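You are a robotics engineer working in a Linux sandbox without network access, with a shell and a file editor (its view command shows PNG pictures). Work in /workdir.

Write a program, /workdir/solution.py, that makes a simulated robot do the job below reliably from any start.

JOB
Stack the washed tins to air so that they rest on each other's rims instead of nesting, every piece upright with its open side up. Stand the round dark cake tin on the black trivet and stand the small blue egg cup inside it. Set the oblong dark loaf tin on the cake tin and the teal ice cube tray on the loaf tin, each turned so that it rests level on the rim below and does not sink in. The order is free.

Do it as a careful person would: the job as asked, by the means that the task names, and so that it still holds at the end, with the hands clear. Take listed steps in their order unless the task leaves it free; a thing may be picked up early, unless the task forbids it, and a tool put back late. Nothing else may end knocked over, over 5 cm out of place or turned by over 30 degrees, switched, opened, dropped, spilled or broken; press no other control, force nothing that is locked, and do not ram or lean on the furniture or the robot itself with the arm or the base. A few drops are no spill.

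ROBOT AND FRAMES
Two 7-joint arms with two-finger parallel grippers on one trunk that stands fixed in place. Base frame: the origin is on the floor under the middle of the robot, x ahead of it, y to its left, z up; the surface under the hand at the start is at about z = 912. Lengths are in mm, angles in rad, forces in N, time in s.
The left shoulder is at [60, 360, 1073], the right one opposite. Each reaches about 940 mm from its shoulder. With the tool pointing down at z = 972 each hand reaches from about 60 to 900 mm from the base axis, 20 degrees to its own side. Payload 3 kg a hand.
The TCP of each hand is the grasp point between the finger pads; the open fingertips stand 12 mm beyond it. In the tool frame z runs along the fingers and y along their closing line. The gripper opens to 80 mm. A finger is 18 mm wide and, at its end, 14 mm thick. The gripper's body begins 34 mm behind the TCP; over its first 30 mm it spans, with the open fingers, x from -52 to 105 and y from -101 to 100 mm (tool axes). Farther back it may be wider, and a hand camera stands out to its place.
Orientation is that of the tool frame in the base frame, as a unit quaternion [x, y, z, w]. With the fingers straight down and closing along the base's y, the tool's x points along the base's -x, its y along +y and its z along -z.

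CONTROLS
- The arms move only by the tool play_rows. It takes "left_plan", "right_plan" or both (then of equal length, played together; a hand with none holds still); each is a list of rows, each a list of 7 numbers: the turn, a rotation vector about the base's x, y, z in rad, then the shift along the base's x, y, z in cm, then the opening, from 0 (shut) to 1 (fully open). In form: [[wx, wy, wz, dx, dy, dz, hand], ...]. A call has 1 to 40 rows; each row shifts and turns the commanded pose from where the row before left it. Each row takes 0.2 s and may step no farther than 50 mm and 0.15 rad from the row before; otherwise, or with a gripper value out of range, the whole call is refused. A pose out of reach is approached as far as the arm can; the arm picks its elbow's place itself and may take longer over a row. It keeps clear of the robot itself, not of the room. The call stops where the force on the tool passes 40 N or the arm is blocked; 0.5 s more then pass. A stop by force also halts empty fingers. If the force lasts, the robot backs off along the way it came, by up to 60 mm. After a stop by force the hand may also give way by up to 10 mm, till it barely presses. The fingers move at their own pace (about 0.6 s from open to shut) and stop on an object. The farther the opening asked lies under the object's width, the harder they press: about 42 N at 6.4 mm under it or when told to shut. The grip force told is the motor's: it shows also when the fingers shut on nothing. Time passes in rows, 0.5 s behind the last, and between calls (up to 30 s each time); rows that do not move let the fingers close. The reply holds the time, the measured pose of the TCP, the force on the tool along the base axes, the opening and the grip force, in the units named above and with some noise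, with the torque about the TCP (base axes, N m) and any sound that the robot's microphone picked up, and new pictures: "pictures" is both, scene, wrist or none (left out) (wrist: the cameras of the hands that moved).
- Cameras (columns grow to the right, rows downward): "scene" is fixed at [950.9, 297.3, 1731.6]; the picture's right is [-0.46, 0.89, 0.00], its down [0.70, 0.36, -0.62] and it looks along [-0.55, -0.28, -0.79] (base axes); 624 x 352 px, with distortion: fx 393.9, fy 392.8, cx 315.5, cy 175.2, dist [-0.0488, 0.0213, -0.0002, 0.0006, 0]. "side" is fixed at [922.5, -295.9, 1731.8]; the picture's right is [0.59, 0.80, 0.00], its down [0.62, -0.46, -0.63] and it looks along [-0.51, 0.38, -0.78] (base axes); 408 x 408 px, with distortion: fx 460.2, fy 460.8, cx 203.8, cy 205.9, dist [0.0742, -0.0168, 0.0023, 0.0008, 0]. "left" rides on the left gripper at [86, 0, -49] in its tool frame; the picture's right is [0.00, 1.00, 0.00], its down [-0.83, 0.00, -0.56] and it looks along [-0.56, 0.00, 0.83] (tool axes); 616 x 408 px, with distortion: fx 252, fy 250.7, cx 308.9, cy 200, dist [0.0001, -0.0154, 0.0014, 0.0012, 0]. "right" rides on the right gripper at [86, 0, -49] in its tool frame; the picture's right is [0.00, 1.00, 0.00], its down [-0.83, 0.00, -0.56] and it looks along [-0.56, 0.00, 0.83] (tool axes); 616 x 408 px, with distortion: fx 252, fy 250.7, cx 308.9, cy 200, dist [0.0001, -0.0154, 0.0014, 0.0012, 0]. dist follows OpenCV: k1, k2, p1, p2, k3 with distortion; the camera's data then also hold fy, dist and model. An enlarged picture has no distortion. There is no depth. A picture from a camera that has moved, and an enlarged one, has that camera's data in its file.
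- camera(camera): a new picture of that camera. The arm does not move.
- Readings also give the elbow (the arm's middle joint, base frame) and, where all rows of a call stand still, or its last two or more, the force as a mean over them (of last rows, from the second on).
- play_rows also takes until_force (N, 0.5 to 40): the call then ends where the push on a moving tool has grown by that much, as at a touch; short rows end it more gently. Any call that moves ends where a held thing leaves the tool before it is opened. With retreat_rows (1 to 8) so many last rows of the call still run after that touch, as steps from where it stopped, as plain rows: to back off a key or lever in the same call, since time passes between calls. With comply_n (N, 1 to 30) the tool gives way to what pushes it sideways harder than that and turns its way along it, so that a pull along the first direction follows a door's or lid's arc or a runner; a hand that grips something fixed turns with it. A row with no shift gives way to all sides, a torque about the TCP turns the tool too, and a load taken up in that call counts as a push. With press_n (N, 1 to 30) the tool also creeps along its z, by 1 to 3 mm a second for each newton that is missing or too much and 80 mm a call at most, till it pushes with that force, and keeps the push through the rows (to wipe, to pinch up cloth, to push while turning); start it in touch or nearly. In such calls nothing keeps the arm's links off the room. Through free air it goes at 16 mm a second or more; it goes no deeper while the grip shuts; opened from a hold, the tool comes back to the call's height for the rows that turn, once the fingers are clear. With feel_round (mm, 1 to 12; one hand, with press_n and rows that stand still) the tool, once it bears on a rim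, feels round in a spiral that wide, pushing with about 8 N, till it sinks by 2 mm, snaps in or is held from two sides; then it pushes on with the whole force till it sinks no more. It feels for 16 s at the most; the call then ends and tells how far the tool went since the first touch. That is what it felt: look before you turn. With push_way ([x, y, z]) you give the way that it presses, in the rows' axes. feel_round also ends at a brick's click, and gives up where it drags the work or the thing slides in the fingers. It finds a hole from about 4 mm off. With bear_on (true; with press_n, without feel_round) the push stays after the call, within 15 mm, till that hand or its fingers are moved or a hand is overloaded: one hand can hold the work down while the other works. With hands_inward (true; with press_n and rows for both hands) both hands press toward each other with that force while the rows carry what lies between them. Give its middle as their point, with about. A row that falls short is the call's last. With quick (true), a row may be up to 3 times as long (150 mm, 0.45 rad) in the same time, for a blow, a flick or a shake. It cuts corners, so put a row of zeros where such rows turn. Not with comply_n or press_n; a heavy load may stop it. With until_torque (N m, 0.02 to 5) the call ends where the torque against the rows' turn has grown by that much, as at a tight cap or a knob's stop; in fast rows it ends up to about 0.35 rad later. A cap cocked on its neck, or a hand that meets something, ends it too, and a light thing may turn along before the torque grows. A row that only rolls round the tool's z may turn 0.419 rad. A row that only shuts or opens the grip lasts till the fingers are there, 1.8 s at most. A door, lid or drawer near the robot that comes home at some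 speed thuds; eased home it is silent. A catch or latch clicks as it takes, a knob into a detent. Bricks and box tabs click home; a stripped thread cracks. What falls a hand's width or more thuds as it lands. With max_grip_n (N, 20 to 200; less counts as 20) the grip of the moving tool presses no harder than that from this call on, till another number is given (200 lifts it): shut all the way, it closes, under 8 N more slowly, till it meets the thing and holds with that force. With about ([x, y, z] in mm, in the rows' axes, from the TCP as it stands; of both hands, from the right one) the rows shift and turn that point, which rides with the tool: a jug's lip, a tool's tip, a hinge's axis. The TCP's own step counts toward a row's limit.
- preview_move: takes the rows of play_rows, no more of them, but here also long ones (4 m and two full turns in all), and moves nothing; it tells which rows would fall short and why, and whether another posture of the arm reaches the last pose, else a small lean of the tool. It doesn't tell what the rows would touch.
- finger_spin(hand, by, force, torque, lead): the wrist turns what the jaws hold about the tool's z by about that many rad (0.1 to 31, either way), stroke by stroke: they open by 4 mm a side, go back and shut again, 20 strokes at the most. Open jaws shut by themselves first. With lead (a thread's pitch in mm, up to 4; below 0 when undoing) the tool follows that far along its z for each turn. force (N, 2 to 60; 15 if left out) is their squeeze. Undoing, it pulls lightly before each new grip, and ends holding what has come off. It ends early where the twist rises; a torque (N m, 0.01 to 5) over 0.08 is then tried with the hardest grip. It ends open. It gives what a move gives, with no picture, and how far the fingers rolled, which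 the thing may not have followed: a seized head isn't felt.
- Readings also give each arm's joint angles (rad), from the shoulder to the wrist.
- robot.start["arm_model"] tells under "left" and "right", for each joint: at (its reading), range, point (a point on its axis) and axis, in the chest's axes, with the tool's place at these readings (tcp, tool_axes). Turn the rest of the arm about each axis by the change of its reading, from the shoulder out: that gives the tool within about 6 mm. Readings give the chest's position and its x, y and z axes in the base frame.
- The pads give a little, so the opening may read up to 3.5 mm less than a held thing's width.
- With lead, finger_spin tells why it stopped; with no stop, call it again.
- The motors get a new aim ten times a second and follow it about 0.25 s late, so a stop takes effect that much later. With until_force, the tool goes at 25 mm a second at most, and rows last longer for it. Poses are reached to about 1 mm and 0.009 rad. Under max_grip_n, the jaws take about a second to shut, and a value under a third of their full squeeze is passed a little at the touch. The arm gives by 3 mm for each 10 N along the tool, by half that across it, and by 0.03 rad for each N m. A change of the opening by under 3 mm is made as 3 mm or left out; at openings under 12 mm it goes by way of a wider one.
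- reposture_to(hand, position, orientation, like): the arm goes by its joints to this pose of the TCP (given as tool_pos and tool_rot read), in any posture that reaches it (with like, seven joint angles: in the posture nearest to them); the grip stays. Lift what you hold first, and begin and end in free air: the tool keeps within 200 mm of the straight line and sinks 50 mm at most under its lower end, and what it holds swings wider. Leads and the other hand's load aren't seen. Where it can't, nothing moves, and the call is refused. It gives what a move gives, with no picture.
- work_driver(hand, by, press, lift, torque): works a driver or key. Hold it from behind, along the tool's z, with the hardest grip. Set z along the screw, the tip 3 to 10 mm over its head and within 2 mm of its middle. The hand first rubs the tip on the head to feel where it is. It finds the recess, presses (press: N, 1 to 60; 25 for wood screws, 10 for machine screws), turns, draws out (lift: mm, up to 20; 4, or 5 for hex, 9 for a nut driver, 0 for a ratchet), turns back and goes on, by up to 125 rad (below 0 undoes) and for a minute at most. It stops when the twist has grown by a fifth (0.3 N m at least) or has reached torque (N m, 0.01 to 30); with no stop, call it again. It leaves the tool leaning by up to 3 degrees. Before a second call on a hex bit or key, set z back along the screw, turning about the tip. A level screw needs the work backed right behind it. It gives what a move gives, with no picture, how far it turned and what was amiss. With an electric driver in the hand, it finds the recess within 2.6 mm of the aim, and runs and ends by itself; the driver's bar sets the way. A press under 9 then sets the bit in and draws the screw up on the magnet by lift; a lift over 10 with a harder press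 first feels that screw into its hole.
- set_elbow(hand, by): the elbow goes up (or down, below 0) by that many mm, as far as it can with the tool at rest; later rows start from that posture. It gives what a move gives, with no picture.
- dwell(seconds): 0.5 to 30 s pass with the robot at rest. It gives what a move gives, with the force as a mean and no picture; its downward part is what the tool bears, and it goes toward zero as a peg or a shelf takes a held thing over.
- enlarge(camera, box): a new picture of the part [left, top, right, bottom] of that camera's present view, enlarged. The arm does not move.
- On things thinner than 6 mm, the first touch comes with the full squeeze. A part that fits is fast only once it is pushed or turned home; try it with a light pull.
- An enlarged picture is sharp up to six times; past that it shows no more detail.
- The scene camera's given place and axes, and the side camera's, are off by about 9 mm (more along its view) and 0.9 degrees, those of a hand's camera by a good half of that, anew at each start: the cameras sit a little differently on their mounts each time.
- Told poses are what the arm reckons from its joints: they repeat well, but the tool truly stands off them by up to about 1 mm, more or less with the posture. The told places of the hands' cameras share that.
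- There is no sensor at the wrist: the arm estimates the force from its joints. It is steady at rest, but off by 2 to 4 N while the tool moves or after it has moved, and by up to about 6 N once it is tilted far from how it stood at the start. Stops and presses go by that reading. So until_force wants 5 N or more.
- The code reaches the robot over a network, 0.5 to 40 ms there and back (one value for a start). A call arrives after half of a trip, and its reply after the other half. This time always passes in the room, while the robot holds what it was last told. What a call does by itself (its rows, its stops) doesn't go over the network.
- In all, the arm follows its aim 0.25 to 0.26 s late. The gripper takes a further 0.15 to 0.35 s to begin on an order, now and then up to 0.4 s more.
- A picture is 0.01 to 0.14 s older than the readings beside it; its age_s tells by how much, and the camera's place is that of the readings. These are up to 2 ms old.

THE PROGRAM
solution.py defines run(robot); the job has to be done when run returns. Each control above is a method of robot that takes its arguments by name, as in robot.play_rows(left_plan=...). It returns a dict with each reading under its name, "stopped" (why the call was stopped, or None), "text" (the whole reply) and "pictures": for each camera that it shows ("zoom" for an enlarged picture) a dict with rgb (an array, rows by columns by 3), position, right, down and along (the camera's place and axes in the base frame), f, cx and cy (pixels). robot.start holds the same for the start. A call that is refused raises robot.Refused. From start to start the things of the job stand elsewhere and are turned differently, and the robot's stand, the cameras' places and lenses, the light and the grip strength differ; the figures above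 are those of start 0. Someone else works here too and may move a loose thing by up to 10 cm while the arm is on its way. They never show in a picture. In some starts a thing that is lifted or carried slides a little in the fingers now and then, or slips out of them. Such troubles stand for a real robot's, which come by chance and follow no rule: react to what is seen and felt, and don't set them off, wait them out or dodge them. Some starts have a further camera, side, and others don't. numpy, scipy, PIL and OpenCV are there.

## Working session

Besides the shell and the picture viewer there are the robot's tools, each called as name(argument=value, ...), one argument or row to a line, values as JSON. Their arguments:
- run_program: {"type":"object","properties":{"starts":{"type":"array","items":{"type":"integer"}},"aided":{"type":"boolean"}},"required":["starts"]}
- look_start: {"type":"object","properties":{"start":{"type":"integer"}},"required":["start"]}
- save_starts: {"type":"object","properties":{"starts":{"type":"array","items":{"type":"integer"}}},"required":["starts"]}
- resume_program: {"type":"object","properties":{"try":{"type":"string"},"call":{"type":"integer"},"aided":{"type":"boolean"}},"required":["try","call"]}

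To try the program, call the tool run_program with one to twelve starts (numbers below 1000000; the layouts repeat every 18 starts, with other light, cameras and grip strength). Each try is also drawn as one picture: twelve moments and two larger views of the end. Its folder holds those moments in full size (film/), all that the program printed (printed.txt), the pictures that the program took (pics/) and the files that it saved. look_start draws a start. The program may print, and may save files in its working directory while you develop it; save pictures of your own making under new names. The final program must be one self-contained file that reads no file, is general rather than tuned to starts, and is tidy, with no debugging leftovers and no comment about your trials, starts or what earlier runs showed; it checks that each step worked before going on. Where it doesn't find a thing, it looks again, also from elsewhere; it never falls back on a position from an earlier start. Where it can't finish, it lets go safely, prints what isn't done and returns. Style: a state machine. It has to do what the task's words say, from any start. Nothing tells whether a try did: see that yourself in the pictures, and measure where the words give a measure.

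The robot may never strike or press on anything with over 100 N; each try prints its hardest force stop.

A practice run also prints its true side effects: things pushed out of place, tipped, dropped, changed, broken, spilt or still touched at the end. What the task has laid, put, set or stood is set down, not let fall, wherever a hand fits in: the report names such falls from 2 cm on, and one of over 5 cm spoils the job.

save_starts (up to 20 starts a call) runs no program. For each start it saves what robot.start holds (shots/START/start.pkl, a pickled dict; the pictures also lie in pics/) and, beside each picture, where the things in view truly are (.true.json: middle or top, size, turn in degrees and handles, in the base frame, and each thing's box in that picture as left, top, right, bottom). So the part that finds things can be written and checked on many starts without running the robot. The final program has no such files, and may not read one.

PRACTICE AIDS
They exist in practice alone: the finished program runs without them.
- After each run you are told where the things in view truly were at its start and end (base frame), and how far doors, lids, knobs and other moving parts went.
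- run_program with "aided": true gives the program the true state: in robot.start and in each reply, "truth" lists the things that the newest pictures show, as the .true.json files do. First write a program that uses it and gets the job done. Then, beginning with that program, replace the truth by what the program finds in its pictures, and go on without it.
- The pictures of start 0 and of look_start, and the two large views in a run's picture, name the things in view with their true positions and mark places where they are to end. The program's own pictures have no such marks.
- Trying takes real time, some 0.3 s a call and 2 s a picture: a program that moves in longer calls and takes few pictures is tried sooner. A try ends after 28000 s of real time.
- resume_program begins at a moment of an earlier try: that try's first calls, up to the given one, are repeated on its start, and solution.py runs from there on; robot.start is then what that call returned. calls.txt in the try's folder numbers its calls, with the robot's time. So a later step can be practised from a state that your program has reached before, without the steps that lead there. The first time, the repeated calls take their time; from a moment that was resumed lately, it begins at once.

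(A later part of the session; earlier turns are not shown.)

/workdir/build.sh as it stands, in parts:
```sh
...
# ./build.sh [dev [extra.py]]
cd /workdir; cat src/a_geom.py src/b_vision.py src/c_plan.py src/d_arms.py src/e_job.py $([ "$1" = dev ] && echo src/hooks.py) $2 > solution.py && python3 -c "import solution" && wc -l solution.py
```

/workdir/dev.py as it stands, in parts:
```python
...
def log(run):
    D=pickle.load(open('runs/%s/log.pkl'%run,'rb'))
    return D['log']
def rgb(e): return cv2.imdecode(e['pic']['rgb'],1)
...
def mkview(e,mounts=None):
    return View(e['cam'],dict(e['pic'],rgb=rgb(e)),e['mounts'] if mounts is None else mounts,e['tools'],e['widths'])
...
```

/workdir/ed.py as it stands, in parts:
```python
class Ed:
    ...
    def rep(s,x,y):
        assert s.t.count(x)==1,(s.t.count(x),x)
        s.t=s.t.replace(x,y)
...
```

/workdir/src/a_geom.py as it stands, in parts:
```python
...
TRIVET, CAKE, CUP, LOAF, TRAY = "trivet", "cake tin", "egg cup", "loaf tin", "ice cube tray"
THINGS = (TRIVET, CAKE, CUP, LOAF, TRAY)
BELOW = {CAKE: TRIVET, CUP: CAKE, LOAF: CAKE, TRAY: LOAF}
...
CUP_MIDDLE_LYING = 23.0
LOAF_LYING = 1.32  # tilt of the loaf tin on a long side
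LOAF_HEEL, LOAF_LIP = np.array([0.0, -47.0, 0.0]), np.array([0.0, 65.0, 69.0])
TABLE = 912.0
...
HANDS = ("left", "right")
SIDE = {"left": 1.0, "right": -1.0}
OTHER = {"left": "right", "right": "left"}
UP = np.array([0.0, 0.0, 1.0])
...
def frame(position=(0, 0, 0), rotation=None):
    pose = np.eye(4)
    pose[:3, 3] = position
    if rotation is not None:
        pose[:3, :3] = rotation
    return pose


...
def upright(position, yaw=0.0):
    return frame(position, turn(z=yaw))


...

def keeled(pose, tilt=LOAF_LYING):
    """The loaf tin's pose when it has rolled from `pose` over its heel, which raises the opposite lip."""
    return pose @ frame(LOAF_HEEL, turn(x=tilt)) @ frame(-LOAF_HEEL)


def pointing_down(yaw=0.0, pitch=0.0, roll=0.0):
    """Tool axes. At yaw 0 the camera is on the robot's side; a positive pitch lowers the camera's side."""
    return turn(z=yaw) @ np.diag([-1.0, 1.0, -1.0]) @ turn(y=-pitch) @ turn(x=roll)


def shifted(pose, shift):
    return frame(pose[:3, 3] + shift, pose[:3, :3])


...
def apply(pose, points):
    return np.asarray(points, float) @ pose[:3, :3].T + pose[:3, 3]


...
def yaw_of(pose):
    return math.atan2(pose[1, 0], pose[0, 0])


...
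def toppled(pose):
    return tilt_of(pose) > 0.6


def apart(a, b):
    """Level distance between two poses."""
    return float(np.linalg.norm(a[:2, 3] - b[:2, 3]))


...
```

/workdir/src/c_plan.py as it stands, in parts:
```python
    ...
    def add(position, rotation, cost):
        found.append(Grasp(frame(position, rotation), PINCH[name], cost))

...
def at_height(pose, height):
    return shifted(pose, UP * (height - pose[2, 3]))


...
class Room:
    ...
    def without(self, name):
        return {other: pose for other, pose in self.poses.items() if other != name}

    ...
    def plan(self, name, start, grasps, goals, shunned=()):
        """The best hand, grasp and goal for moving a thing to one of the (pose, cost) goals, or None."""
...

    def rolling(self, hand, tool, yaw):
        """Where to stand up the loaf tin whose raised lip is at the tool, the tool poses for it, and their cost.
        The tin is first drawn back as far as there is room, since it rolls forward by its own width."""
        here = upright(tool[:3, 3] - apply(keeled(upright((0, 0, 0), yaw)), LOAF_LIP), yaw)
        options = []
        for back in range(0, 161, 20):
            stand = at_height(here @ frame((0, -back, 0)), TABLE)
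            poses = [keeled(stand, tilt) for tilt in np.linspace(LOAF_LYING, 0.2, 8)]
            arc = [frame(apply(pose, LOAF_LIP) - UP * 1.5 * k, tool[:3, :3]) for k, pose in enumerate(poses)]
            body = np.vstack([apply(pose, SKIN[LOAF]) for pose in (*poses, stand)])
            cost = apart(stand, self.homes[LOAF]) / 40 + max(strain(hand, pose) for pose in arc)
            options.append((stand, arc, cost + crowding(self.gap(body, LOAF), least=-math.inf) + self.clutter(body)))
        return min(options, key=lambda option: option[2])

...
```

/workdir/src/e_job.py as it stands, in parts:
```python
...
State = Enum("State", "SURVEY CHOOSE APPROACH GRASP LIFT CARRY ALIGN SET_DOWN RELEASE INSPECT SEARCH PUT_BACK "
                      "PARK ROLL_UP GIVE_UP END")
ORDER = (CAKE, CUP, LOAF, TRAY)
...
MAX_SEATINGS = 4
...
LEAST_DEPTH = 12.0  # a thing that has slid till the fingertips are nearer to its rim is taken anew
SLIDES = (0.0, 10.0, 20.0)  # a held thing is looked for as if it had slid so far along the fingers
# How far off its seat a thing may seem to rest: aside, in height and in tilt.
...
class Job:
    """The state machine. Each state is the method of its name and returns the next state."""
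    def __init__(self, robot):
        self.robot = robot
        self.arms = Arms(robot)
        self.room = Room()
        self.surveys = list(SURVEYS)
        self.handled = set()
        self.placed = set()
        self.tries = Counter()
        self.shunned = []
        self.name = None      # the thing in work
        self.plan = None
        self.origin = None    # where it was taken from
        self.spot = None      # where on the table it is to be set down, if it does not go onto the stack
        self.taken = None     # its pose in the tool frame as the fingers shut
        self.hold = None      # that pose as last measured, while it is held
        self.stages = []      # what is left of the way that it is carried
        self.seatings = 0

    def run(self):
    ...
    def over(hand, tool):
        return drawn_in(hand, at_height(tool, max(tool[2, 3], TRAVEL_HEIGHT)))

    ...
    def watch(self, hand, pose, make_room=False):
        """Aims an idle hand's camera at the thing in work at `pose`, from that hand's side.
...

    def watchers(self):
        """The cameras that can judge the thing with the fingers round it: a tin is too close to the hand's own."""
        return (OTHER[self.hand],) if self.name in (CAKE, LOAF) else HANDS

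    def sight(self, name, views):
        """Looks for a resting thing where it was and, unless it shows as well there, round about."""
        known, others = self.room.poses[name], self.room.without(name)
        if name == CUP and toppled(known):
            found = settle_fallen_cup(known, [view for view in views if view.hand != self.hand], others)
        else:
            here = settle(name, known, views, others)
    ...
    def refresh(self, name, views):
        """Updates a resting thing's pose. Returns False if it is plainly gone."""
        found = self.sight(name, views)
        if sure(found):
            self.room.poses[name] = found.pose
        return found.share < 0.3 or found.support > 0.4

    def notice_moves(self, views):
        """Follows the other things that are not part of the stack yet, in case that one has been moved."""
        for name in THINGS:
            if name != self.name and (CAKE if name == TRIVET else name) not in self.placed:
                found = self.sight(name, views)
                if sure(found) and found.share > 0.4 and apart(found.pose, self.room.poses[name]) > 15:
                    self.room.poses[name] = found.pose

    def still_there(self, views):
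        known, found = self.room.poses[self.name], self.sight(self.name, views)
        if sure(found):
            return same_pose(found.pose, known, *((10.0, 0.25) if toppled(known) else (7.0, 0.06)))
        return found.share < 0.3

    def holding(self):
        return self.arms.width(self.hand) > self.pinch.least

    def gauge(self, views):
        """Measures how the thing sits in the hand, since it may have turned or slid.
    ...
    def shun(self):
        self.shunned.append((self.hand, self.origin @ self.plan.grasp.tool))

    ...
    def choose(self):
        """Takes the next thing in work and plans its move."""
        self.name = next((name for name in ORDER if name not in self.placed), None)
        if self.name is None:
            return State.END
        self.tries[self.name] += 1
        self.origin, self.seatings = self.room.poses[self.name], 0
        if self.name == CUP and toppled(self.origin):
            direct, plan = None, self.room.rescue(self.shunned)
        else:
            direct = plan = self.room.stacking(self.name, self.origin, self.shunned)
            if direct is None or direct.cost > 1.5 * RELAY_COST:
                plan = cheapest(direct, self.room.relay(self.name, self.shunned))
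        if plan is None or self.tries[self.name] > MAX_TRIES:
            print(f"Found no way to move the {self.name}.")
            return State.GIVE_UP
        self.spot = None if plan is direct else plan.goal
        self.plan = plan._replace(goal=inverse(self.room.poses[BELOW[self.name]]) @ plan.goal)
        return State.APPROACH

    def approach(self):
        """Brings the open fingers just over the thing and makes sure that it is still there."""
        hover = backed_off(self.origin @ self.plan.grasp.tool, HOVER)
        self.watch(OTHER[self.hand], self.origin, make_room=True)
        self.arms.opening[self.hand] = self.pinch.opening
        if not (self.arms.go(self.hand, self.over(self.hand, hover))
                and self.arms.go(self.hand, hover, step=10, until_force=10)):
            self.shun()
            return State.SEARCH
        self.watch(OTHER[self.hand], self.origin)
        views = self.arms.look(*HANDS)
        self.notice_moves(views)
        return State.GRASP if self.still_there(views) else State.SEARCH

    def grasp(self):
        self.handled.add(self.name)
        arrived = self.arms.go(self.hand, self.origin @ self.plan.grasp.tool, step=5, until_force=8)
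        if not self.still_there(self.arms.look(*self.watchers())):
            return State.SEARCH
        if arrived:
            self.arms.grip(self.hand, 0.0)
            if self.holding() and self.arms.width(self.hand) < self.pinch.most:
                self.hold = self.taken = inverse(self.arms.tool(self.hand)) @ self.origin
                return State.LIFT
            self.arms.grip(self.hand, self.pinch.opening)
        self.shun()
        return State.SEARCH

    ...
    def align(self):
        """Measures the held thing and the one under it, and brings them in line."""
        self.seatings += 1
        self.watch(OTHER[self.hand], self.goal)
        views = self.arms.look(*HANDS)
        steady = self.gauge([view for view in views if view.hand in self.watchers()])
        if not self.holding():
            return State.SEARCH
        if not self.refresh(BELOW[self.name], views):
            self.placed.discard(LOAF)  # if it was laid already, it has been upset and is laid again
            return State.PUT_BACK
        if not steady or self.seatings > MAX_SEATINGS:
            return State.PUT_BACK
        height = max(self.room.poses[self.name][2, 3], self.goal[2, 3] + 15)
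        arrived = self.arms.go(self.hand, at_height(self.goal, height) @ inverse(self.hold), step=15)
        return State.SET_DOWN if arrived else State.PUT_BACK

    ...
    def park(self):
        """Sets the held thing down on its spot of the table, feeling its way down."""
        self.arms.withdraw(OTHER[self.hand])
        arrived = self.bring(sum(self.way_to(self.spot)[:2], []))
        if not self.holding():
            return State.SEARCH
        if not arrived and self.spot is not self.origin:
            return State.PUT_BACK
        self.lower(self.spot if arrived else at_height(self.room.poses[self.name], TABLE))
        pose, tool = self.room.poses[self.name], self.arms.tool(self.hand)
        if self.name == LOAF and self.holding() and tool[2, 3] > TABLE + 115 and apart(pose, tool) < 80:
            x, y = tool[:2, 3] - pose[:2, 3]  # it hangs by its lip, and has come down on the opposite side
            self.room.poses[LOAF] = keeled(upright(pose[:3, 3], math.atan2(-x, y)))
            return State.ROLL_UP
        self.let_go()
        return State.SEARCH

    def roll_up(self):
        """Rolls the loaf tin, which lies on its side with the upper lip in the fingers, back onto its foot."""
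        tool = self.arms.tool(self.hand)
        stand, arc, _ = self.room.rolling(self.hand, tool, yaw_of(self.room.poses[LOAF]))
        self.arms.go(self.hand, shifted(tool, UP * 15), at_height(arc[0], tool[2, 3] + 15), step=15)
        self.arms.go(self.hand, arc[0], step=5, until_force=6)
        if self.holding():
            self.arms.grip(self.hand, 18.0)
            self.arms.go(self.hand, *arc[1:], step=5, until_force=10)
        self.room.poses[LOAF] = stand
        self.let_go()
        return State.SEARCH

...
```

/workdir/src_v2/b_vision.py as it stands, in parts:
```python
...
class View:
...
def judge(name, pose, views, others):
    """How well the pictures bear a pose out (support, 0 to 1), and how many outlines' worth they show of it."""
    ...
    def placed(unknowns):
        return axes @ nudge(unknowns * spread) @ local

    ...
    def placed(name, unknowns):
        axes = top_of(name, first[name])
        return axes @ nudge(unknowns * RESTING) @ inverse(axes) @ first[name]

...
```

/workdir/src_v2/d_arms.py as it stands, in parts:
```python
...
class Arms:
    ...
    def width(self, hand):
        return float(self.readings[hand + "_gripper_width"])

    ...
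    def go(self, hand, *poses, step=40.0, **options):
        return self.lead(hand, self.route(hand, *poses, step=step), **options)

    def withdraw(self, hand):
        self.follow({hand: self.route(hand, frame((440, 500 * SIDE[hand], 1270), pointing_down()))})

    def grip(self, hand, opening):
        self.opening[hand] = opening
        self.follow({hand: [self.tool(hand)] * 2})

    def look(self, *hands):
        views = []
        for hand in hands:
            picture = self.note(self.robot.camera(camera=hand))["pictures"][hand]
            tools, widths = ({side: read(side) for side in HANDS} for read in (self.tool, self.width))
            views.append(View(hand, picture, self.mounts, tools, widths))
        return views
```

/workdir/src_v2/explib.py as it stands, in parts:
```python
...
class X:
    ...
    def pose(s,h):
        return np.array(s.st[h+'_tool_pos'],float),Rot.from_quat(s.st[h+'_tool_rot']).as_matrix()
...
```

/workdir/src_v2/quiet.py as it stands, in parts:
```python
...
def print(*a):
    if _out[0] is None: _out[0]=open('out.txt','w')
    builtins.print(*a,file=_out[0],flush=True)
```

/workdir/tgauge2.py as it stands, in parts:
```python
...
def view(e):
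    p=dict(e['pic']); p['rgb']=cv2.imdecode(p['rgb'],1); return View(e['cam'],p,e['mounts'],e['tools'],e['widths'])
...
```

```bash
cd /workdir && cat src/hooks.py src/m_keel.py src/m_hang.py; cat dev.py t37.py ed.py hang.sh
```

```text
import builtins, pickle, time
_L = dict(out=None, log=[], tag='', truth={}, job=None)
def print(*a):
    builtins.print(*a, file=_L['out'], flush=True)
def _err(n, p):
    t = _L['truth'].get(n)
    if t is None or p is None: return 'no truth'
    c = apply(p, [0, 0, HEIGHT[n] / 2]) - np.array(t['centre'])
    a = 0 if n in (CAKE, CUP) else math.degrees(wrap(yaw_of(p) - math.radians(t['yaw']), math.pi))
    return 'err %s yaw %.1f tilt %.1f/%s' % (np.round(c, 1).tolist(), a, math.degrees(tilt_of(p)), t['tilt'])
_look = Arms.look
def look(self, *hands):
    views = []
    for h in hands:
        v = _look(self, h)[0]; views.append(v); J = _L['job']
        tr = {t['name']: t for t in self.readings.get('truth', [])}
        for n, t in tr.items():
            o = _L['truth'].get(n)
            if o and 'centre' in t and 'centre' in o and (n != J.name or J.hold is None) and np.linalg.norm(np.array(t['centre']) - o['centre']) > 4:
                print('     !! MOVED', n, o['centre'], '->', t['centre'], 'yaw', o.get('yaw'), t.get('yaw'), 'tilt', t.get('tilt'), '(in work: %s)' % J.name)
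        _L['truth'].update(tr)
        pic = dict(self.readings['pictures'][h]); pic['rgb'] = cv2.imencode('.png', np.asarray(pic['rgb']))[1]
        _L['log'].append(dict(tag=_L['tag'], name=J.name, cam=h, pic=pic, truth=dict(_L['truth']), tools=v.tools, widths=v.openings, clock=self.readings['clock'],
                              poses=dict(J.room.poses), hold=J.hold, hand=J.plan and J.plan.hand, mounts=dict(self.mounts), step=_L['step']))
    return views
Arms.look = look
_follow = Arms.follow
def follow(self, paths, **o):
    ok = _follow(self, paths, **o); st = self.readings['stopped']
    snd = [l for l in self.readings['text'].split('\n') if 'sound' in l.lower() or 'heard' in l.lower()]
    if not ok or st or snd:
        print('     move', {h: np.round(self.tool(h)[:3, 3] - p[-1][:3, 3], 1).tolist() for h, p in paths.items()}, 'ok' if ok else 'SHORT', (st or '')[:100], snd or '', *[l[l.find('(row'):][:70] for l in self.readings['text'].split('\n') if 'out of reach' in l])
    return ok
Arms.follow = follow
def _spy(fn, label):
    def spied(*a, **k):
        s = fn(*a, **k); name = a[0] if isinstance(a[0], str) else CUP
        print('     %s %s sup %.2f share %.2f %s' % (label, name, s.support, s.share, _err(name, s.pose))); return s
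    return spied
def _spym(key):
    fn = getattr(Job, key)
    def spied(self, name, *a, **k):
        s = fn(self, name, *a, **k)
        if _L['tag'] == 'approach' and name != self.name and apart(s.pose, self.room.poses[name]) < 15: return s
        print('     %s %s sup %.2f share %.2f %s' % (key, name, s.support, s.share, _err(name, s.pose))); return s
    setattr(Job, key, spied)
_spym('sight'); _spym('find')
_roam = roam
def roam(name, *a, **k):
    return _roam(name, *a, **k) if _L['tag'] in ('survey', 'search') else _spy(_roam, 'roam')(name, *a, **k)
def _wrap(key):
    fn = getattr(Job, key)
    def state(self):
        _L['tag'] = key; _L['job'] = self; _L['step'] += 1; t = time.process_time()
        print(key.upper(), self.name, '#%d' % _L['step'], 't', self.arms.readings['clock'])
        nxt = fn(self)
        if key == 'survey':
            for n, p in self.room.poses.items(): print('    ', n, np.round(p[:3, 3]), _err(n, p))
            _L['relief'] = self.room.relief
        elif key == 'choose' and nxt is State.APPROACH:
            P = self.plan; a, b = self.origin @ P.grasp.tool, self.goal @ P.grasp.tool
            if self.spot is not None: print('     spot tilt %.0f; tool tilts %.0f %.0f' % (math.degrees(tilt_of(self.spot)), 180 - math.degrees(tilt_of(a)), 180 - math.degrees(tilt_of(b))), P.grasp.pinch)
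            print('    ', self.name, P.hand, 'cost %.1f' % P.cost, 'g', np.round(P.grasp.tool[:3, 3]), 'gc %.1f' % P.grasp.cost, 'at', np.round(a[:3, 3]), 'to', np.round(b[:3, 3]), 'twist %.2f %.2f' % (twist(P.hand, a), twist(P.hand, b)), 'stretch %d %d' % (stretch(P.hand, a), stretch(P.hand, b)))
        elif self.hold is not None:
            d = self.hold @ self.plan.grasp.tool
            print('     w %.1f' % self.arms.width(self.hand), 'slide', np.round(d[:3, 3], 1).tolist(), np.round(np.degrees(turn_vector(d[:3, :3])), 1).tolist(), 'F', self.arms.readings[self.hand + '_wrist_force'])
        if time.process_time() - t > 5: print('     cpu %.0f' % (time.process_time() - t))
        return nxt
    setattr(Job, key, state)
for _s in State:
    if _s is not State.END: _wrap(_s.name.lower())
def run(robot):
    _L.update(out=open('out.txt', 'w'), log=[], truth={}, step=0)
    try:
        Job(robot).run()
    finally:
        pickle.dump(dict(log=_L['log'], relief=_L.get('relief')), open('log.pkl', 'wb'))


_H = dict(todo=['hang', 'side'], seen=set())
_carry = Job.carry
def carry(self):
    if self.name == LOAF and _H['todo'] and self.tries[LOAF] not in _H['seen']:
        _H['seen'].add(self.tries[LOAF]); kind = _H['todo'].pop(0); A, h = self.arms, self.hand
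        up = A.tool(h); tool = self.origin @ self.plan.grasp.tool
        way = (tool[:3, 3] - self.origin[:3, 3]) * (1, 1, 0); end = np.linalg.norm(way) > 80; way /= np.linalg.norm(way)
        print('     HARNESS slip', kind, 'grasp', np.round(self.plan.grasp.tool[:3, 3]))
        A.go(h, shifted(tool, -UP * 3), step=10, until_force=6); A.grip(h, 9.0)
        span = 230 if end else 112
        def lip(a): return way * (span * math.cos(a) - 69 * math.sin(a)) + UP * (span * math.sin(a) + 69 * math.cos(a))
        top = 0.3 if end else 0.75
        for a in np.linspace(0, top, 6)[1:]:
            A.go(h, shifted(tool, lip(a) - lip(0) + UP * 22 * min(1, a / top * 2) + way * 6), step=10)
        A.opening[h] = 4.0 if not end else 0.0
        A.grip(h, 0.0)
        A.go(h, at_height(A.tool(h), TABLE + 150), step=10)
        A.go(h, at_height(up, TABLE + 150), step=10)
        A.look(OTHER[h]); t = _L['truth'][LOAF]; print('     now', t['centre'], t['tilt'], A.width(h))
        if kind == 'side':
            A.go(h, at_height(up, TABLE + 110), step=5, until_force=6); A.grip(h, 25.0); A.go(h, at_height(up, TABLE + 180)); A.grip(h, 0.0)
        self.stages[0] = self.stages[0][-1:]
    return _carry(self)
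Job.carry = carry


import random
_H = dict(left={LOAF: 2, CAKE: 1}, rng=random.Random())
_rows = Arms.rows
def rows(self, hand, path, count):
    out = _rows(self, hand, path, count); J = _L['job']
    if _L['tag'] == 'carry' and hand == J.hand and _H['left'].get(J.name, 0) and len(path) > 1 and _H.get('step') != J.tries[J.name] * 10 + ORDER.index(J.name):
        _H['left'][J.name] -= 1; _H['step'] = J.tries[J.name] * 10 + ORDER.index(J.name)
        r = _H['rng']; k = r.randrange(0, len(out)); n = r.choice((1, 2, 2, 3)); w = r.uniform(17, 26)
        out += [[0.0] * 7 for _ in range(max(0, k + n + 3 - len(out)))]
        for row in out[k:k + n]: row[6] = w / 80
        print('     HARNESS slip', J.name, 'row', k, 'for', n, 'w %.0f' % w, 'grasp', np.round(J.plan.grasp.tool[:3, 3]))
    return out
Arms.rows = rows
def follow(self, paths, **options):
    count = max(map(len, paths.values()))
    plans = {hand + "_plan": self.rows(hand, path, count) for hand, path in paths.items()}
    for first in range(0, max(map(len, plans.values())), 40):
        if self.note(self.robot.play_rows(pictures="none", **{key: r[first:first + 40] for key, r in plans.items()}, **options))["stopped"]: break
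    return all(same_pose(self.tool(hand), path[-1], 4.0, 0.05) for hand, path in paths.items())
_follow = follow
def follow2(self, paths, **o):
    ok = _follow(self, paths, **o); st = self.readings['stopped']
    if not ok or st: print('     move', {h: np.round(self.tool(h)[:3, 3] - p[-1][:3, 3], 1).tolist() for h, p in paths.items()}, 'ok' if ok else 'SHORT', (st or '')[:100])
    return ok
Arms.follow = follow2
import pickle,glob,sys,time,math,numpy as np,cv2,mont
np.set_printoptions(suppress=True,linewidth=200)
def load(*files):
    g={}
    exec(''.join(open('src/'+f).read() for f in files),g); return g
G=load('a_geom.py','b_vision.py','c_plan.py'); globals().update({k:v for k,v in G.items() if not k.startswith('__')})
def log(run):
    D=pickle.load(open('runs/%s/log.pkl'%run,'rb'))
    return D['log']
def rgb(e): return cv2.imdecode(e['pic']['rgb'],1)
def tpose(t):
    return upright([t['centre'][0],t['centre'][1],t['centre'][2]-HEIGHT[t['name']]/2],math.radians(t['yaw']))
def mkview(e,mounts=None):
    return View(e['cam'],dict(e['pic'],rgb=rgb(e)),e['mounts'] if mounts is None else mounts,e['tools'],e['widths'])
def err(n,p,t):
    c=apply(p,[0,0,HEIGHT[n]/2])-np.array(t['centre'])
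    a=0 if n in('cake tin','egg cup') else math.degrees(wrap(yaw_of(p)-math.radians(t['yaw']),math.pi))
    return np.round(np.r_[c,a,math.degrees(tilt_of(p))-t['tilt']],1)
def draw(v,rgb,poses,scale=2,gamma=0.7):
    im=cv2.resize(((rgb[...,::-1]/255.)**gamma*255).astype(np.uint8),None,fx=scale,fy=scale,interpolation=cv2.INTER_CUBIC)
    m=cv2.resize(v.free,None,fx=scale,fy=scale)<0.5; im[m]=im[m]*0.8+np.array([0,0,40])
    for n,p in poses.items():
        P=apply(p,EDGES[n][0]); s=v.seen_edges(n,p,{a:b for a,b in poses.items() if a!=n})
        for (u,w),ok in zip((v.project(P)+0.5)*scale-0.5,s):
            if ok and abs(u)<5000 and abs(w)<5000: im[int(round(w)),int(round(u))]=(0,255,255)
    return im
import pickle
exec(''.join(open('src/'+f).read() for f in ('a_geom.py','b_vision.py','c_plan.py')))
D=pickle.load(open('runs/012_start37/log.pkl','rb'))
L=D['log']
e=[x for x in L if x['step']==17][-1]
room=Room(); room.poses=dict(e['poses']); room.relief=D['relief']
e0=[x for x in L if x['step']==15][0]
r0=Room(); r0.poses=dict(e0['poses']); r0.relief=D['relief']
P=r0.plan(CUP,grasps_of(CUP),r0.goals(CUP),[])
print(P.hand,P.cost,P.goal[:3,3])
tool=e['tools']['right']
for h,lab in ((inverse(P.grasp.tool),'nominal'),(e['hold'],'taken'),(frame((-3.2,.4,-1.7))@inverse(P.grasp.tool),'slid')):
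  for step in (45,25):
    p,c=room.carry_path('right',CUP,tool,h,P.goal,step)
    print(lab,step,len(p),c, stretch('right',poised(CUP,P.goal)@inverse(h)), twist('right',poised(CUP,P.goal)@inverse(h)))
class Ed:
    def __init__(s,f): s.f='/workdir/src/'+f; s.t=open(s.f).read()
    def __enter__(s): return s.rep
    def rep(s,x,y):
        assert s.t.count(x)==1,(s.t.count(x),x)
        s.t=s.t.replace(x,y)
    def __exit__(s,e,*a):
        if not e: open(s.f,'w').write(s.t)
#!/bin/bash
python3 - "$1" <<'P'
import glob,re,sys
for f in sorted(glob.glob('runs/%s*/out.txt'%sys.argv[1])):
    L=open(f).read().split('\n'); print('==',f[5:-8])
    for i,l in enumerate(L):
        if 'HARNESS' in l:
            out=[l.strip()[13:]]
            for m in L[i+1:]:
                if re.match(r'(CHOOSE|RELEASE|GIVE_UP)',m): out.append(m.split()[0]); break
                if re.match(r'[A-Z_]+ .*#',m): out.append(m.split()[0])
                elif (g:=re.search(r'(roam|find) .* sup (\S+) share (\S+) err \[(.*)\].*/(\d+)',m)): out.append('(%s %s/%s e%.0f t%s)'%(g[1],g[2],g[3],max(abs(float(x)) for x in g[4].split(',')),g[5]))
                elif (g:=re.match(r' +w (\S+)',m)): out.append('w'+g[1])
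                elif 'passed' in m or 'force stop' in m: out.append('FORCE')
            print('  ',' '.join(out)[:330])
P
```

```bash
cd /workdir && cat tdiff2.py; grep -h "MOVED" runs/0{06,12,16,17,27,28}*/out.txt | sed -E 's/ +!! MOVED ([a-z ]+) \[.*\(in work: (.*)\)/\1 | \2/' | sort | uniq -c; ls runs | sed 's/_start.*//' | uniq -c | tr '\n' ' '
```

```text
from dev import *
L=log('028_start137'); prev={}
for e in L:
    if e['tag']=='approach': prev[e['cam']]=e
    if e['tag']=='grasp' and e['name']==LOAF:
        N=LOAF; known=e['poses'][N]; others={n:q for n,q in e['poses'].items() if n!=N}; row=[]
        for b in ([mkview(prev[e['cam']])],[mkview(e)]):
            here=settle(N,known,b,others); found=locate(N,b,others,known[2,3],around(known,130)); row+= [here.support,found.support,apart(found.pose,known), found.share]
        print(np.round(row,2))
     13 cake tin | cake tin
      1 cake tin | loaf tin
     13 egg cup | egg cup
      1 egg cup | loaf tin
     11 ice cube tray | ice cube tray
     23 loaf tin | loaf tin
      1 002       1 003      10 004       2 005      12 006       1 007       4 008       6 009       1 010       5 011      12 012       1 013       4 014      12 015      12 016      12 017      12 018       2 019      12 020       1 021       1 022       1 023       1 024       1 025       1 026       6 027       3 028 
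```

```bash
cd /workdir && cat > tdiff3.py <<'E'
from dev import *
from multiprocessing import Pool
def one(run):
    try: L=log(run)
    except Exception as ex: return []
    out=[]; prev={}; steps={}
    for e in L:
        if e['tag']=='approach': prev[e['cam']]=e
        if e['tag']=='grasp' and e['cam'] in prev: steps.setdefault(e['step'],[]).append((prev[e['cam']],e))
    for st,pairs in steps.items():
        a,e=pairs[0]; N=e['name']
        if N not in e['truth'] or N not in a['truth'] or toppled(e['poses'][N]): continue
        known=e['poses'][N]; others={n:q for n,q in e['poses'].items() if n!=N}
        s0=judge(N,known,[mkview(p[0]) for p in pairs],others); s1=judge(N,known,[mkview(p[1]) for p in pairs],others)
        mv=np.linalg.norm(np.array(pairs[-1][1]['truth'][N]['centre'])-a['truth'][N]['centre'])
        out.append((run,st,N,round(mv),round(s0.support,2),round(s1.support,2),round(s0.share,2),round(s1.share,2)))
    return out
runs=[r[5:] for p in ('012','016','017','027','028') for r in sorted(glob.glob('runs/%s_*'%p))]
R=sum(Pool(6).map(one,runs),[])
for r in R:
    if r[3]>3: print('MOVED',r)
for N in (CAKE,CUP,LOAF,TRAY):
    d=np.array([r[4]-r[5] for r in R if r[2]==N and r[3]<=3]); print(N,len(d),np.round(np.percentile(d,[0,10,50,90,100]),2))
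print([r for r in R if '137' in r[0] and r[2]==LOAF])
E
nproc; time python3 tdiff3.py
```

```text
2
cake tin 52 [-0.1  -0.04  0.    0.02  0.06]
egg cup 49 [-0.07 -0.01  0.06  0.17  0.26]
loaf tin 69 [-0.14 -0.08 -0.04  0.02  0.14]
ice cube tray 51 [-0.01  0.01  0.05  0.09  0.13]
[('028_start137', 39, 'loaf tin', 0, np.float64(0.56), np.float64(0.54), np.float64(0.94), np.float64(0.76)), ('028_start137', 43, 'loaf tin', 0, np.float64(0.51), np.float64(0.53), np.float64(0.94), np.float64(0.76)), ('028_start137', 47, 'loaf tin', 0, np.float64(0.52), np.float64(0.54), np.float64(0.94), np.float64(0.77)), ('028_start137', 51, 'loaf tin', 0, np.float64(0.5), np.float64(0.53), np.float64(0.94), np.float64(0.76)), ('028_start137', 55, 'loaf tin', 0, np.float64(0.5), np.float64(0.53), np.float64(0.94), np.float64(0.76)), ('028_start137', 59, 'loaf tin', 0, np.float64(0.53), np.float64(0.5), np.float64(0.94), np.float64(0.77)), ('028_start137', 63, 'loaf tin', 0, np.float64(0.52), np.float64(0.52), np.float64(0.94), np.float64(0.76)), ('028_start137', 67, 'loaf tin', 0, np.float64(0.52), np.float64(0.51), np.float64(0.94), np.float64(0.76)), ('028_start137', 71, 'loaf tin', 0, np.float64(0.53), np.float64(0.54), np.float64(0.94), np.float64(0.77))]
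real	0m24.196s
user	0m39.019s
sys	0m2.740s
```

```bash
cd /workdir && python3 - <<'E'
from ed import Ed
with Ed('e_job.py') as rep:
    rep('''        self.stages = []      # what is left of the way that it is carried
''','''        self.stages = []      # what is left of the way that it is carried
        self.shown = 0.0      # how well it showed before the fingers went round it
''')
    rep('''    def watchers(self):
        """The cameras that can judge the thing with the fingers round it: a tin is too close to the hand's own."""
        return (OTHER[self.hand],) if self.name in (CAKE, LOAF) else HANDS
''','''    def watchers(self):
        """The cameras that can judge the thing with the fingers round it: a tin is too close to the hand's own."""
        return (OTHER[self.hand],) if self.name in (CAKE, LOAF) else HANDS

    def watched(self, views):
        return [view for view in views if view.hand in self.watchers()]

    def showing(self, views):
        return judge(self.name, self.origin, self.watched(views), self.room.without(self.name)).support
''')
    rep('''        for name in THINGS:
            if name != self.name and (CAKE if name == TRIVET else name) not in self.placed:
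''','''        for name in self.room.without(self.name):
            if (CAKE if name == TRIVET else name) not in self.placed:
''')
    rep('''    def still_there(self, views):''','''    def stands(self, name, views):
        """Checks the thing that is to bear the next one. If it has been upset, the job goes back to it."""
        poses = self.room.poses
        if self.refresh(name, views) and (name == TRIVET or apart(poses[name], poses[BELOW[name]]) < MOST_ASIDE):
            return True
        if name == CAKE and CUP in self.placed:
            del poses[CUP]  # it rides in the tin, and is looked for again afterwards
        if name in self.placed:
            self.placed &= set(ORDER[:ORDER.index(name)])
        return False

    def still_there(self, views):''')
    rep('''SLIDES = (''','''MOST_ASIDE = 25.0  # a thing of the stack that has been pushed farther off its seat is set on it again
SLIDES = (''')
    rep('''            return State.END
        self.tries[self.name] += 1
''','''            return State.END
        if self.name not in self.room.poses:
            return State.SURVEY
        self.tries[self.name] += 1
''')
    rep('''        if not (self.arms.go(self.hand, self.over(self.hand, hover))
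                and self.arms.go(self.hand, hover, step=10, until_force=10)):
            self.shun()
            return State.SEARCH
        self.watch(OTHER[self.hand], self.origin)
        views = self.arms.look(*HANDS)
        self.notice_moves(views)
        return State.GRASP if self.still_there(views) else State.SEARCH
''','''        if (self.arms.go(self.hand, self.over(self.hand, hover))
                and self.arms.go(self.hand, hover, step=10, until_force=10)):
            self.watch(OTHER[self.hand], self.origin)
            views = self.arms.look(*HANDS)
            self.notice_moves(views)
            self.shown = self.showing(views)
            if self.still_there(views):
                return State.GRASP
        self.shun()
        return State.SEARCH
''')
    rep('''    def grasp(self):
        self.handled.add(self.name)
        arrived = self.arms.go(self.hand, self.origin @ self.plan.grasp.tool, step=5, until_force=8)
        if not self.still_there(self.arms.look(*self.watchers())):
            return State.SEARCH
        if arrived:
''','''    def grasp(self):
        """Brings the fingers round the thing and, unless it has moved meanwhile, shuts them."""
        self.handled.add(self.name)
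        arrived = self.arms.go(self.hand, self.origin @ self.plan.grasp.tool, step=5, until_force=8)
        views = self.arms.look(*self.watchers())
        if arrived and (self.showing(views) > self.shown - 0.05 or self.still_there(views)):
''')
    rep('''        steady = self.gauge([view for view in views if view.hand in self.watchers()])
        if not self.holding():
            return State.SEARCH
        if not self.refresh(BELOW[self.name], views):
            self.placed.discard(LOAF)  # if it was laid already, it has been upset and is laid again
            return State.PUT_BACK
        if not steady or self.seatings > MAX_SEATINGS:
''','''        steady = self.gauge(self.watched(views))
        if not self.holding():
            return State.SEARCH
        if not (steady and self.stands(BELOW[self.name], views)) or self.seatings > MAX_SEATINGS:
''')
    rep('''            x, y = tool[:2, 3] - pose[:2, 3]  # it hangs by its lip, and has come down on the opposite side
            self.room.poses[LOAF] = keeled(upright(pose[:3, 3], math.atan2(-x, y)))
            return State.ROLL_UP
''','''            return State.ROLL_UP  # it hangs by its lip, and has come down early on the opposite side
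''')
    rep('''        """Rolls the loaf tin, which lies on its side with the upper lip in the fingers, back onto its foot."""
        tool = self.arms.tool(self.hand)
        stand, arc, _ = self.room.rolling(self.hand, tool, yaw_of(self.room.poses[LOAF]))
''','''        """Rolls the loaf tin, which has swung round the lip in the fingers, back onto its foot.
        It hangs steeply if they pinch the lip by its faces, and aslant if they pinch it across."""
        tool = self.arms.tool(self.hand)
        x, y = tool[:2, 3] - self.room.poses[LOAF][:2, 3]
        tilt = LOAF_LYING if self.arms.width(self.hand) < 6 else LOAF_ASLANT
        stand, arc = self.room.rolling(self.hand, tool, math.atan2(-x, y), tilt)
''')
with Ed('a_geom.py') as rep:
    rep('''LOAF_LYING = 1.32  # tilt of the loaf tin on a long side
''','''LOAF_LYING, LOAF_ASLANT = 1.32, 0.77  # tilts of the loaf tin on a long side, and hanging from a pinch across its lip
''')
    rep('def keeled(pose, tilt=LOAF_LYING):','def keeled(pose, tilt):')
with Ed('c_plan.py') as rep:
    rep('''    def rolling(self, hand, tool, yaw):
        """Where to stand up the loaf tin whose raised lip is at the tool, the tool poses for it, and their cost.
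        The tin is first drawn back as far as there is room, since it rolls forward by its own width."""
        here = upright(tool[:3, 3] - apply(keeled(upright((0, 0, 0), yaw)), LOAF_LIP), yaw)
''','''    def rolling(self, hand, tool, yaw, tilt):
        """Where to stand up the tilted loaf tin whose raised lip is at the tool, and the tool poses for it.
        The tin is first drawn back as far as there is room, since it rolls forward by up to its own width."""
        here = upright(tool[:3, 3] - apply(keeled(upright((0, 0, 0), yaw), tilt), LOAF_LIP), yaw)
''')
    rep('poses = [keeled(stand, tilt) for tilt in np.linspace(LOAF_LYING, 0.2, 8)]','poses = [keeled(stand, angle) for angle in np.linspace(tilt, 0.2, 8)]')
    rep('return min(options, key=lambda option: option[2])','return min(options, key=lambda option: option[2])[:2]')
E
cat > src/m_push.py <<'E'


_H = dict(done=False)
_choose = Job.choose
def choose(self):
    """harness: drags the cake tin off its seat once the cup is in it"""
    if CUP in self.placed and not _H['done']:
        _H['done'] = True; A = self.arms; cake = self.room.poses[CAKE]
        h = 'left' if cake[1, 3] > 0 else 'right'; s = SIDE[h]
        A.withdraw(OTHER[h])
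        g = frame(cake[:3, 3] + (0, s * 96.5, 52), pointing_down()); A.opening[h] = 30.0
        A.go(h, at_height(g, 1170)); A.go(h, g, step=10); A.grip(h, 0.0)
        far = 35 if int(cake[0, 3]) % 2 else 55
        to = shifted(g, (-far * 0.7, s * far * 0.7, 0))
        A.go(h, shifted(g, UP * 6), shifted(to, UP * 6), to, step=5); A.grip(h, 30.0); A.go(h, at_height(to, 1170), step=20)
        print('     HARNESS slip cake pushed', far)
    return _choose(self)
Job.choose = choose
E
./build.sh dev src/m_keel.py
```

```text
1638 solution.py
```

run_program(
  starts=[136,137],
  aided=true,
)

```text
start 136: the program ran to its end; ended at 249 s after 152 calls; force stops 0; side effects: loaf tin tipped; picture: runs/029_start136/film.png
truly, at the start (base frame, mm): cake tin middle [530.0, 100.0, 949.0], turned 0.0 degrees; trivet middle [740.0, 100.0, 921.0], turned -90.0 degrees; egg cup middle [559.0, -387.0, 943.0], turned -159.0 degrees; loaf tin middle [632.0, 316.0, 947.0], turned 170.0 degrees; ice cube tray middle [574.0, -173.0, 928.0], turned -84.0 degrees; saucepan lid middle [953.0, -66.0, 1027.0], turned -130.0 degrees
truly, at the end (base frame, mm): cake tin middle [738.0, 91.0, 967.0], turned 4.0 degrees; trivet middle [740.0, 100.0, 921.0], turned -90.0 degrees; egg cup middle [698.0, 64.0, 965.0], turned -99.0 degrees; loaf tin middle [640.0, 348.0, 967.0], turned 171.0 degrees; ice cube tray middle [574.0, -173.0, 928.0], turned -84.0 degrees
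truly, parts that move: top left unit drawer slides from 0 (shut) to 600 (open) mm: 0 at the start, 0 to 0 on the way, 0 at the end; dial turns from 0 (shut) to 355 (open) degrees: 0 at the start, 0 to 0 on the way, 0 at the end

start 137: the program ran to its end; ended at 398 s after 256 calls; force stops 0; side effects: none; picture: runs/029_start137/film.png
truly, at the start (base frame, mm): cake tin middle [480.0, 100.0, 949.0], turned 0.0 degrees; trivet middle [690.0, 100.0, 921.0], turned -90.0 degrees; egg cup middle [639.0, -386.0, 943.0], turned 122.0 degrees; loaf tin middle [550.0, 320.0, 947.0], turned 0.0 degrees; ice cube tray middle [530.0, -90.0, 928.0], turned 0.0 degrees; saucepan lid middle [903.0, -66.0, 1027.0], turned -130.0 degrees; colander middle [890.0, 430.0, 974.0], turned -80.0 degrees; saucepan middle [850.0, -130.0, 961.0], turned -130.0 degrees; tea towel middle [568.0, 600.0, 915.0], its own corners [[443.0, 442.0, 913.0], [448.0, 443.0, 915.0], [447.0, 450.0, 916.0], [448.0, 454.0, 918.0]], 26% lying open
truly, at the end (base frame, mm): cake tin middle [689.0, 97.0, 967.0], turned 15.0 degrees; trivet middle [690.0, 100.0, 921.0], turned -90.0 degrees; egg cup middle [652.0, 70.0, 965.0], turned 153.0 degrees; loaf tin middle [689.0, 97.0, 1040.0], turned -15.0 degrees; ice cube tray middle [690.0, 97.0, 1091.0], turned 75.0 degrees
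truly, parts that move: dial turns from 0 (shut) to 355 (open) degrees: 0 at the start, 0 to 0 on the way, 0 at the end; top left unit drawer slides from 0 (shut) to 600 (open) mm: 0 at the start, 0 to 0 on the way, 0 at the end
```

```bash
cd /workdir && ./hang.sh 029; sed -n '/^CHOOSE egg/,$p' runs/029_start136/out.txt | tail -n +1 | cut -c1-170 | sed -n '22,110p'
```

```text
== 029_start136
   hang grasp [ -0. -52.  48.] CARRY (roam 0.41/0.87 e44 t44) (roam 0.42/0.87 e44 t44) (roam 0.42/0.88 e44 t44) w9.0 PUT_BACK w9.0 PARK w7.8 ROLL_UP SEARCH (find 0.52/0.91 e197 t76) (find 0.33/1.60 e170 t76) (find 0.32/1.85 e172 t76) SURVEY (find 0.50/1.67 e270 t76) SURVEY (find 0.52/2.45 e312 t76) SURVEY GIVE_UP
== 029_start137
   hang grasp [ 0. 52. 48.] CARRY (roam 0.39/0.85 e33 t44) (roam 0.38/0.86 e31 t44) (roam 0.38/0.85 e32 t44) w9.0 PUT_BACK w9.0 PARK w8.6 ROLL_UP SEARCH (find 0.80/1.00 e0 t0) CHOOSE
   side grasp [ 0. 52. 48.] CARRY w0.0 SEARCH (find 0.71/2.00 e0 t0) CHOOSE
PUT_BACK loaf tin #34 t 175.7
     w 9.0 slide [0.9, -1.2, -2.2] [-1.5, 0.0, 0.3] F [0.1, -2.3, -3.1]
PARK loaf tin #35 t 175.7
     move {'left': [1.2, -0.6, 99.5]} SHORT stopped in row 11 (left hand): the force on the tool changed by as much as was asked; the commanded  
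     move {'left': [1.2, -0.6, 99.5]} SHORT stopped in row 2 (left hand): the force on the tool changed by as much as was asked; the commanded p 
     w 7.8 slide [0.9, -1.2, -2.2] [-1.5, 0.0, 0.3] F [0.7, 0.0, -1.6]
ROLL_UP loaf tin #36 t 184.8
     move {'left': [-0.1, 0.1, 5.4]} SHORT stopped in row 5 (left hand): the force on the tool changed by as much as was asked; the commanded p 
     move {'left': [-9.7, -51.6, 47.0]} SHORT stopped in row 5 (left hand): the force on the tool changed by as much as was asked; the commanded p 
SEARCH loaf tin #37 t 193.9
     !! MOVED loaf tin [638.0, 348.0, 1018.0] -> [640.0, 348.0, 967.0] yaw 171.0 171.0 tilt 76 (in work: loaf tin)
     find loaf tin sup 0.52 share 0.91 err [-85.9, 196.7, -19.9] yaw -85.5 tilt 0.0/76
     find loaf tin sup 0.33 share 1.60 err [-122.6, 170.5, -20.0] yaw -85.0 tilt 0.0/76
     find loaf tin sup 0.32 share 1.85 err [-122.6, 172.0, -20.1] yaw -85.2 tilt 0.0/76
     cpu 14
SURVEY loaf tin #38 t 209.8
     find loaf tin sup 0.50 share 1.67 err [-7.2, 269.8, -20.1] yaw 3.5 tilt 0.0/76
Not found yet: loaf tin
     trivet [738.  98. 911.] err [-1.8, -1.9, -0.8] yaw -0.2 tilt 0.2/0
     cake tin [738.  95. 929.] err [-0.4, 4.5, -0.1] yaw 0.0 tilt 0.0/0
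     egg cup [697.  71. 933.] err [-0.5, 6.6, -0.6] yaw 0.0 tilt 0.0/0
     loaf tin [639. 342. 912.] err [-0.8, -5.6, -20.0] yaw -1.1 tilt 0.0/76
     ice cube tray [ 575. -174.  911.] err [0.6, -0.6, -1.1] yaw -0.2 tilt 0.0/0
     cpu 15
SURVEY loaf tin #39 t 223.9
     find loaf tin sup 0.52 share 2.45 err [-77.2, 312.5, -20.8] yaw -86.5 tilt 0.0/76
Not found yet: loaf tin
     trivet [738.  98. 911.] err [-1.8, -1.9, -0.8] yaw -0.2 tilt 0.2/0
     cake tin [738.  95. 929.] err [-0.4, 4.5, -0.1] yaw 0.0 tilt 0.0/0
     egg cup [697.  71. 933.] err [-0.5, 6.6, -0.6] yaw 0.0 tilt 0.0/0
     loaf tin [639. 342. 912.] err [-0.8, -5.6, -20.0] yaw -1.1 tilt 0.0/76
     ice cube tray [ 575. -174.  911.] err [0.6, -0.6, -1.1] yaw -0.2 tilt 0.0/0
     cpu 15
SURVEY loaf tin #40 t 248.6
     trivet [738.  98. 911.] err [-1.8, -1.9, -0.8] yaw -0.2 tilt 0.2/0
     cake tin [738.  95. 929.] err [-0.4, 4.5, -0.1] yaw 0.0 tilt 0.0/0
     egg cup [697.  71. 933.] err [-0.5, 6.6, -0.6] yaw 0.0 tilt 0.0/0
     loaf tin [639. 342. 912.] err [-0.8, -5.6, -20.0] yaw -1.1 tilt 0.0/76
     ice cube tray [ 575. -174.  911.] err [0.6, -0.6, -1.1] yaw -0.2 tilt 0.0/0
GIVE_UP loaf tin #41 t 248.6
cake tin: in place
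egg cup: in place
loaf tin: NOT in place
ice cube tray: NOT in place
```

```bash
cd /workdir && cat show.py; python3 - <<'E'
from dev import *
L=log('029_start136')
es=[e for e in L if e['step']>=37]
print([(e['step'],e['cam'],np.round(e['pic']['position']).tolist()) for e in es])
ims=[((rgb(e)[...,::-1]/255.)**0.7*255).astype(np.uint8) for e in es if e['step']==37]+[((rgb(e)[...,::-1]/255.)**0.7*255).astype(np.uint8) for e in es if e['step']==38 and e['cam']=='left'][:2]
cv2.imwrite('v/m.png',np.vstack([np.hstack(ims[i:i+2]) for i in range(0,len(ims)-1,2)]))
E
```

```text
# show.py run steps(comma) [cols scale] : pictures of these steps with the true poses drawn
from dev import *
L=log(sys.argv[1]); steps=[int(s) for s in sys.argv[2].split(',')]; ims=[];lab=[]
for e in L:
    if e['step'] in steps:
        P={n:tpose(e['truth'][n]) for n in THINGS if n in e['truth']} or e['poses']
        ims.append(draw(mkview(e),rgb(e),P,1)); lab.append('%d %s %s %s'%(e['step'],e['tag'],e['name'],e['cam']))
mont.mont(ims,'v/m.png',int(sys.argv[3]) if len(sys.argv)>3 else 3,float(sys.argv[4]) if len(sys.argv)>4 else 1.0,lab)
[(37, 'right', [354.0, -500.0, 1320.0]), (37, 'left', [500.0, 346.0, 1282.0]), (37, 'left', [601.0, 296.0, 1281.0]), (37, 'left', [604.0, 392.0, 1281.0]), (38, 'left', [342.0, 424.0, 1337.0]), (38, 'right', [343.0, -425.0, 1338.0]), (38, 'left', [644.0, 531.0, 1278.0]), (38, 'right', [643.0, -531.0, 1277.0]), (38, 'left', [586.0, 189.0, 1294.0]), (38, 'right', [585.0, -189.0, 1296.0]), (39, 'left', [386.0, 156.0, 1394.0]), (39, 'right', [384.0, -156.0, 1394.0]), (39, 'left', [502.0, 567.0, 1326.0]), (39, 'right', [502.0, -568.0, 1325.0]), (39, 'left', [387.0, 166.0, 1249.0]), (39, 'right', [387.0, -168.0, 1249.0])]
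```

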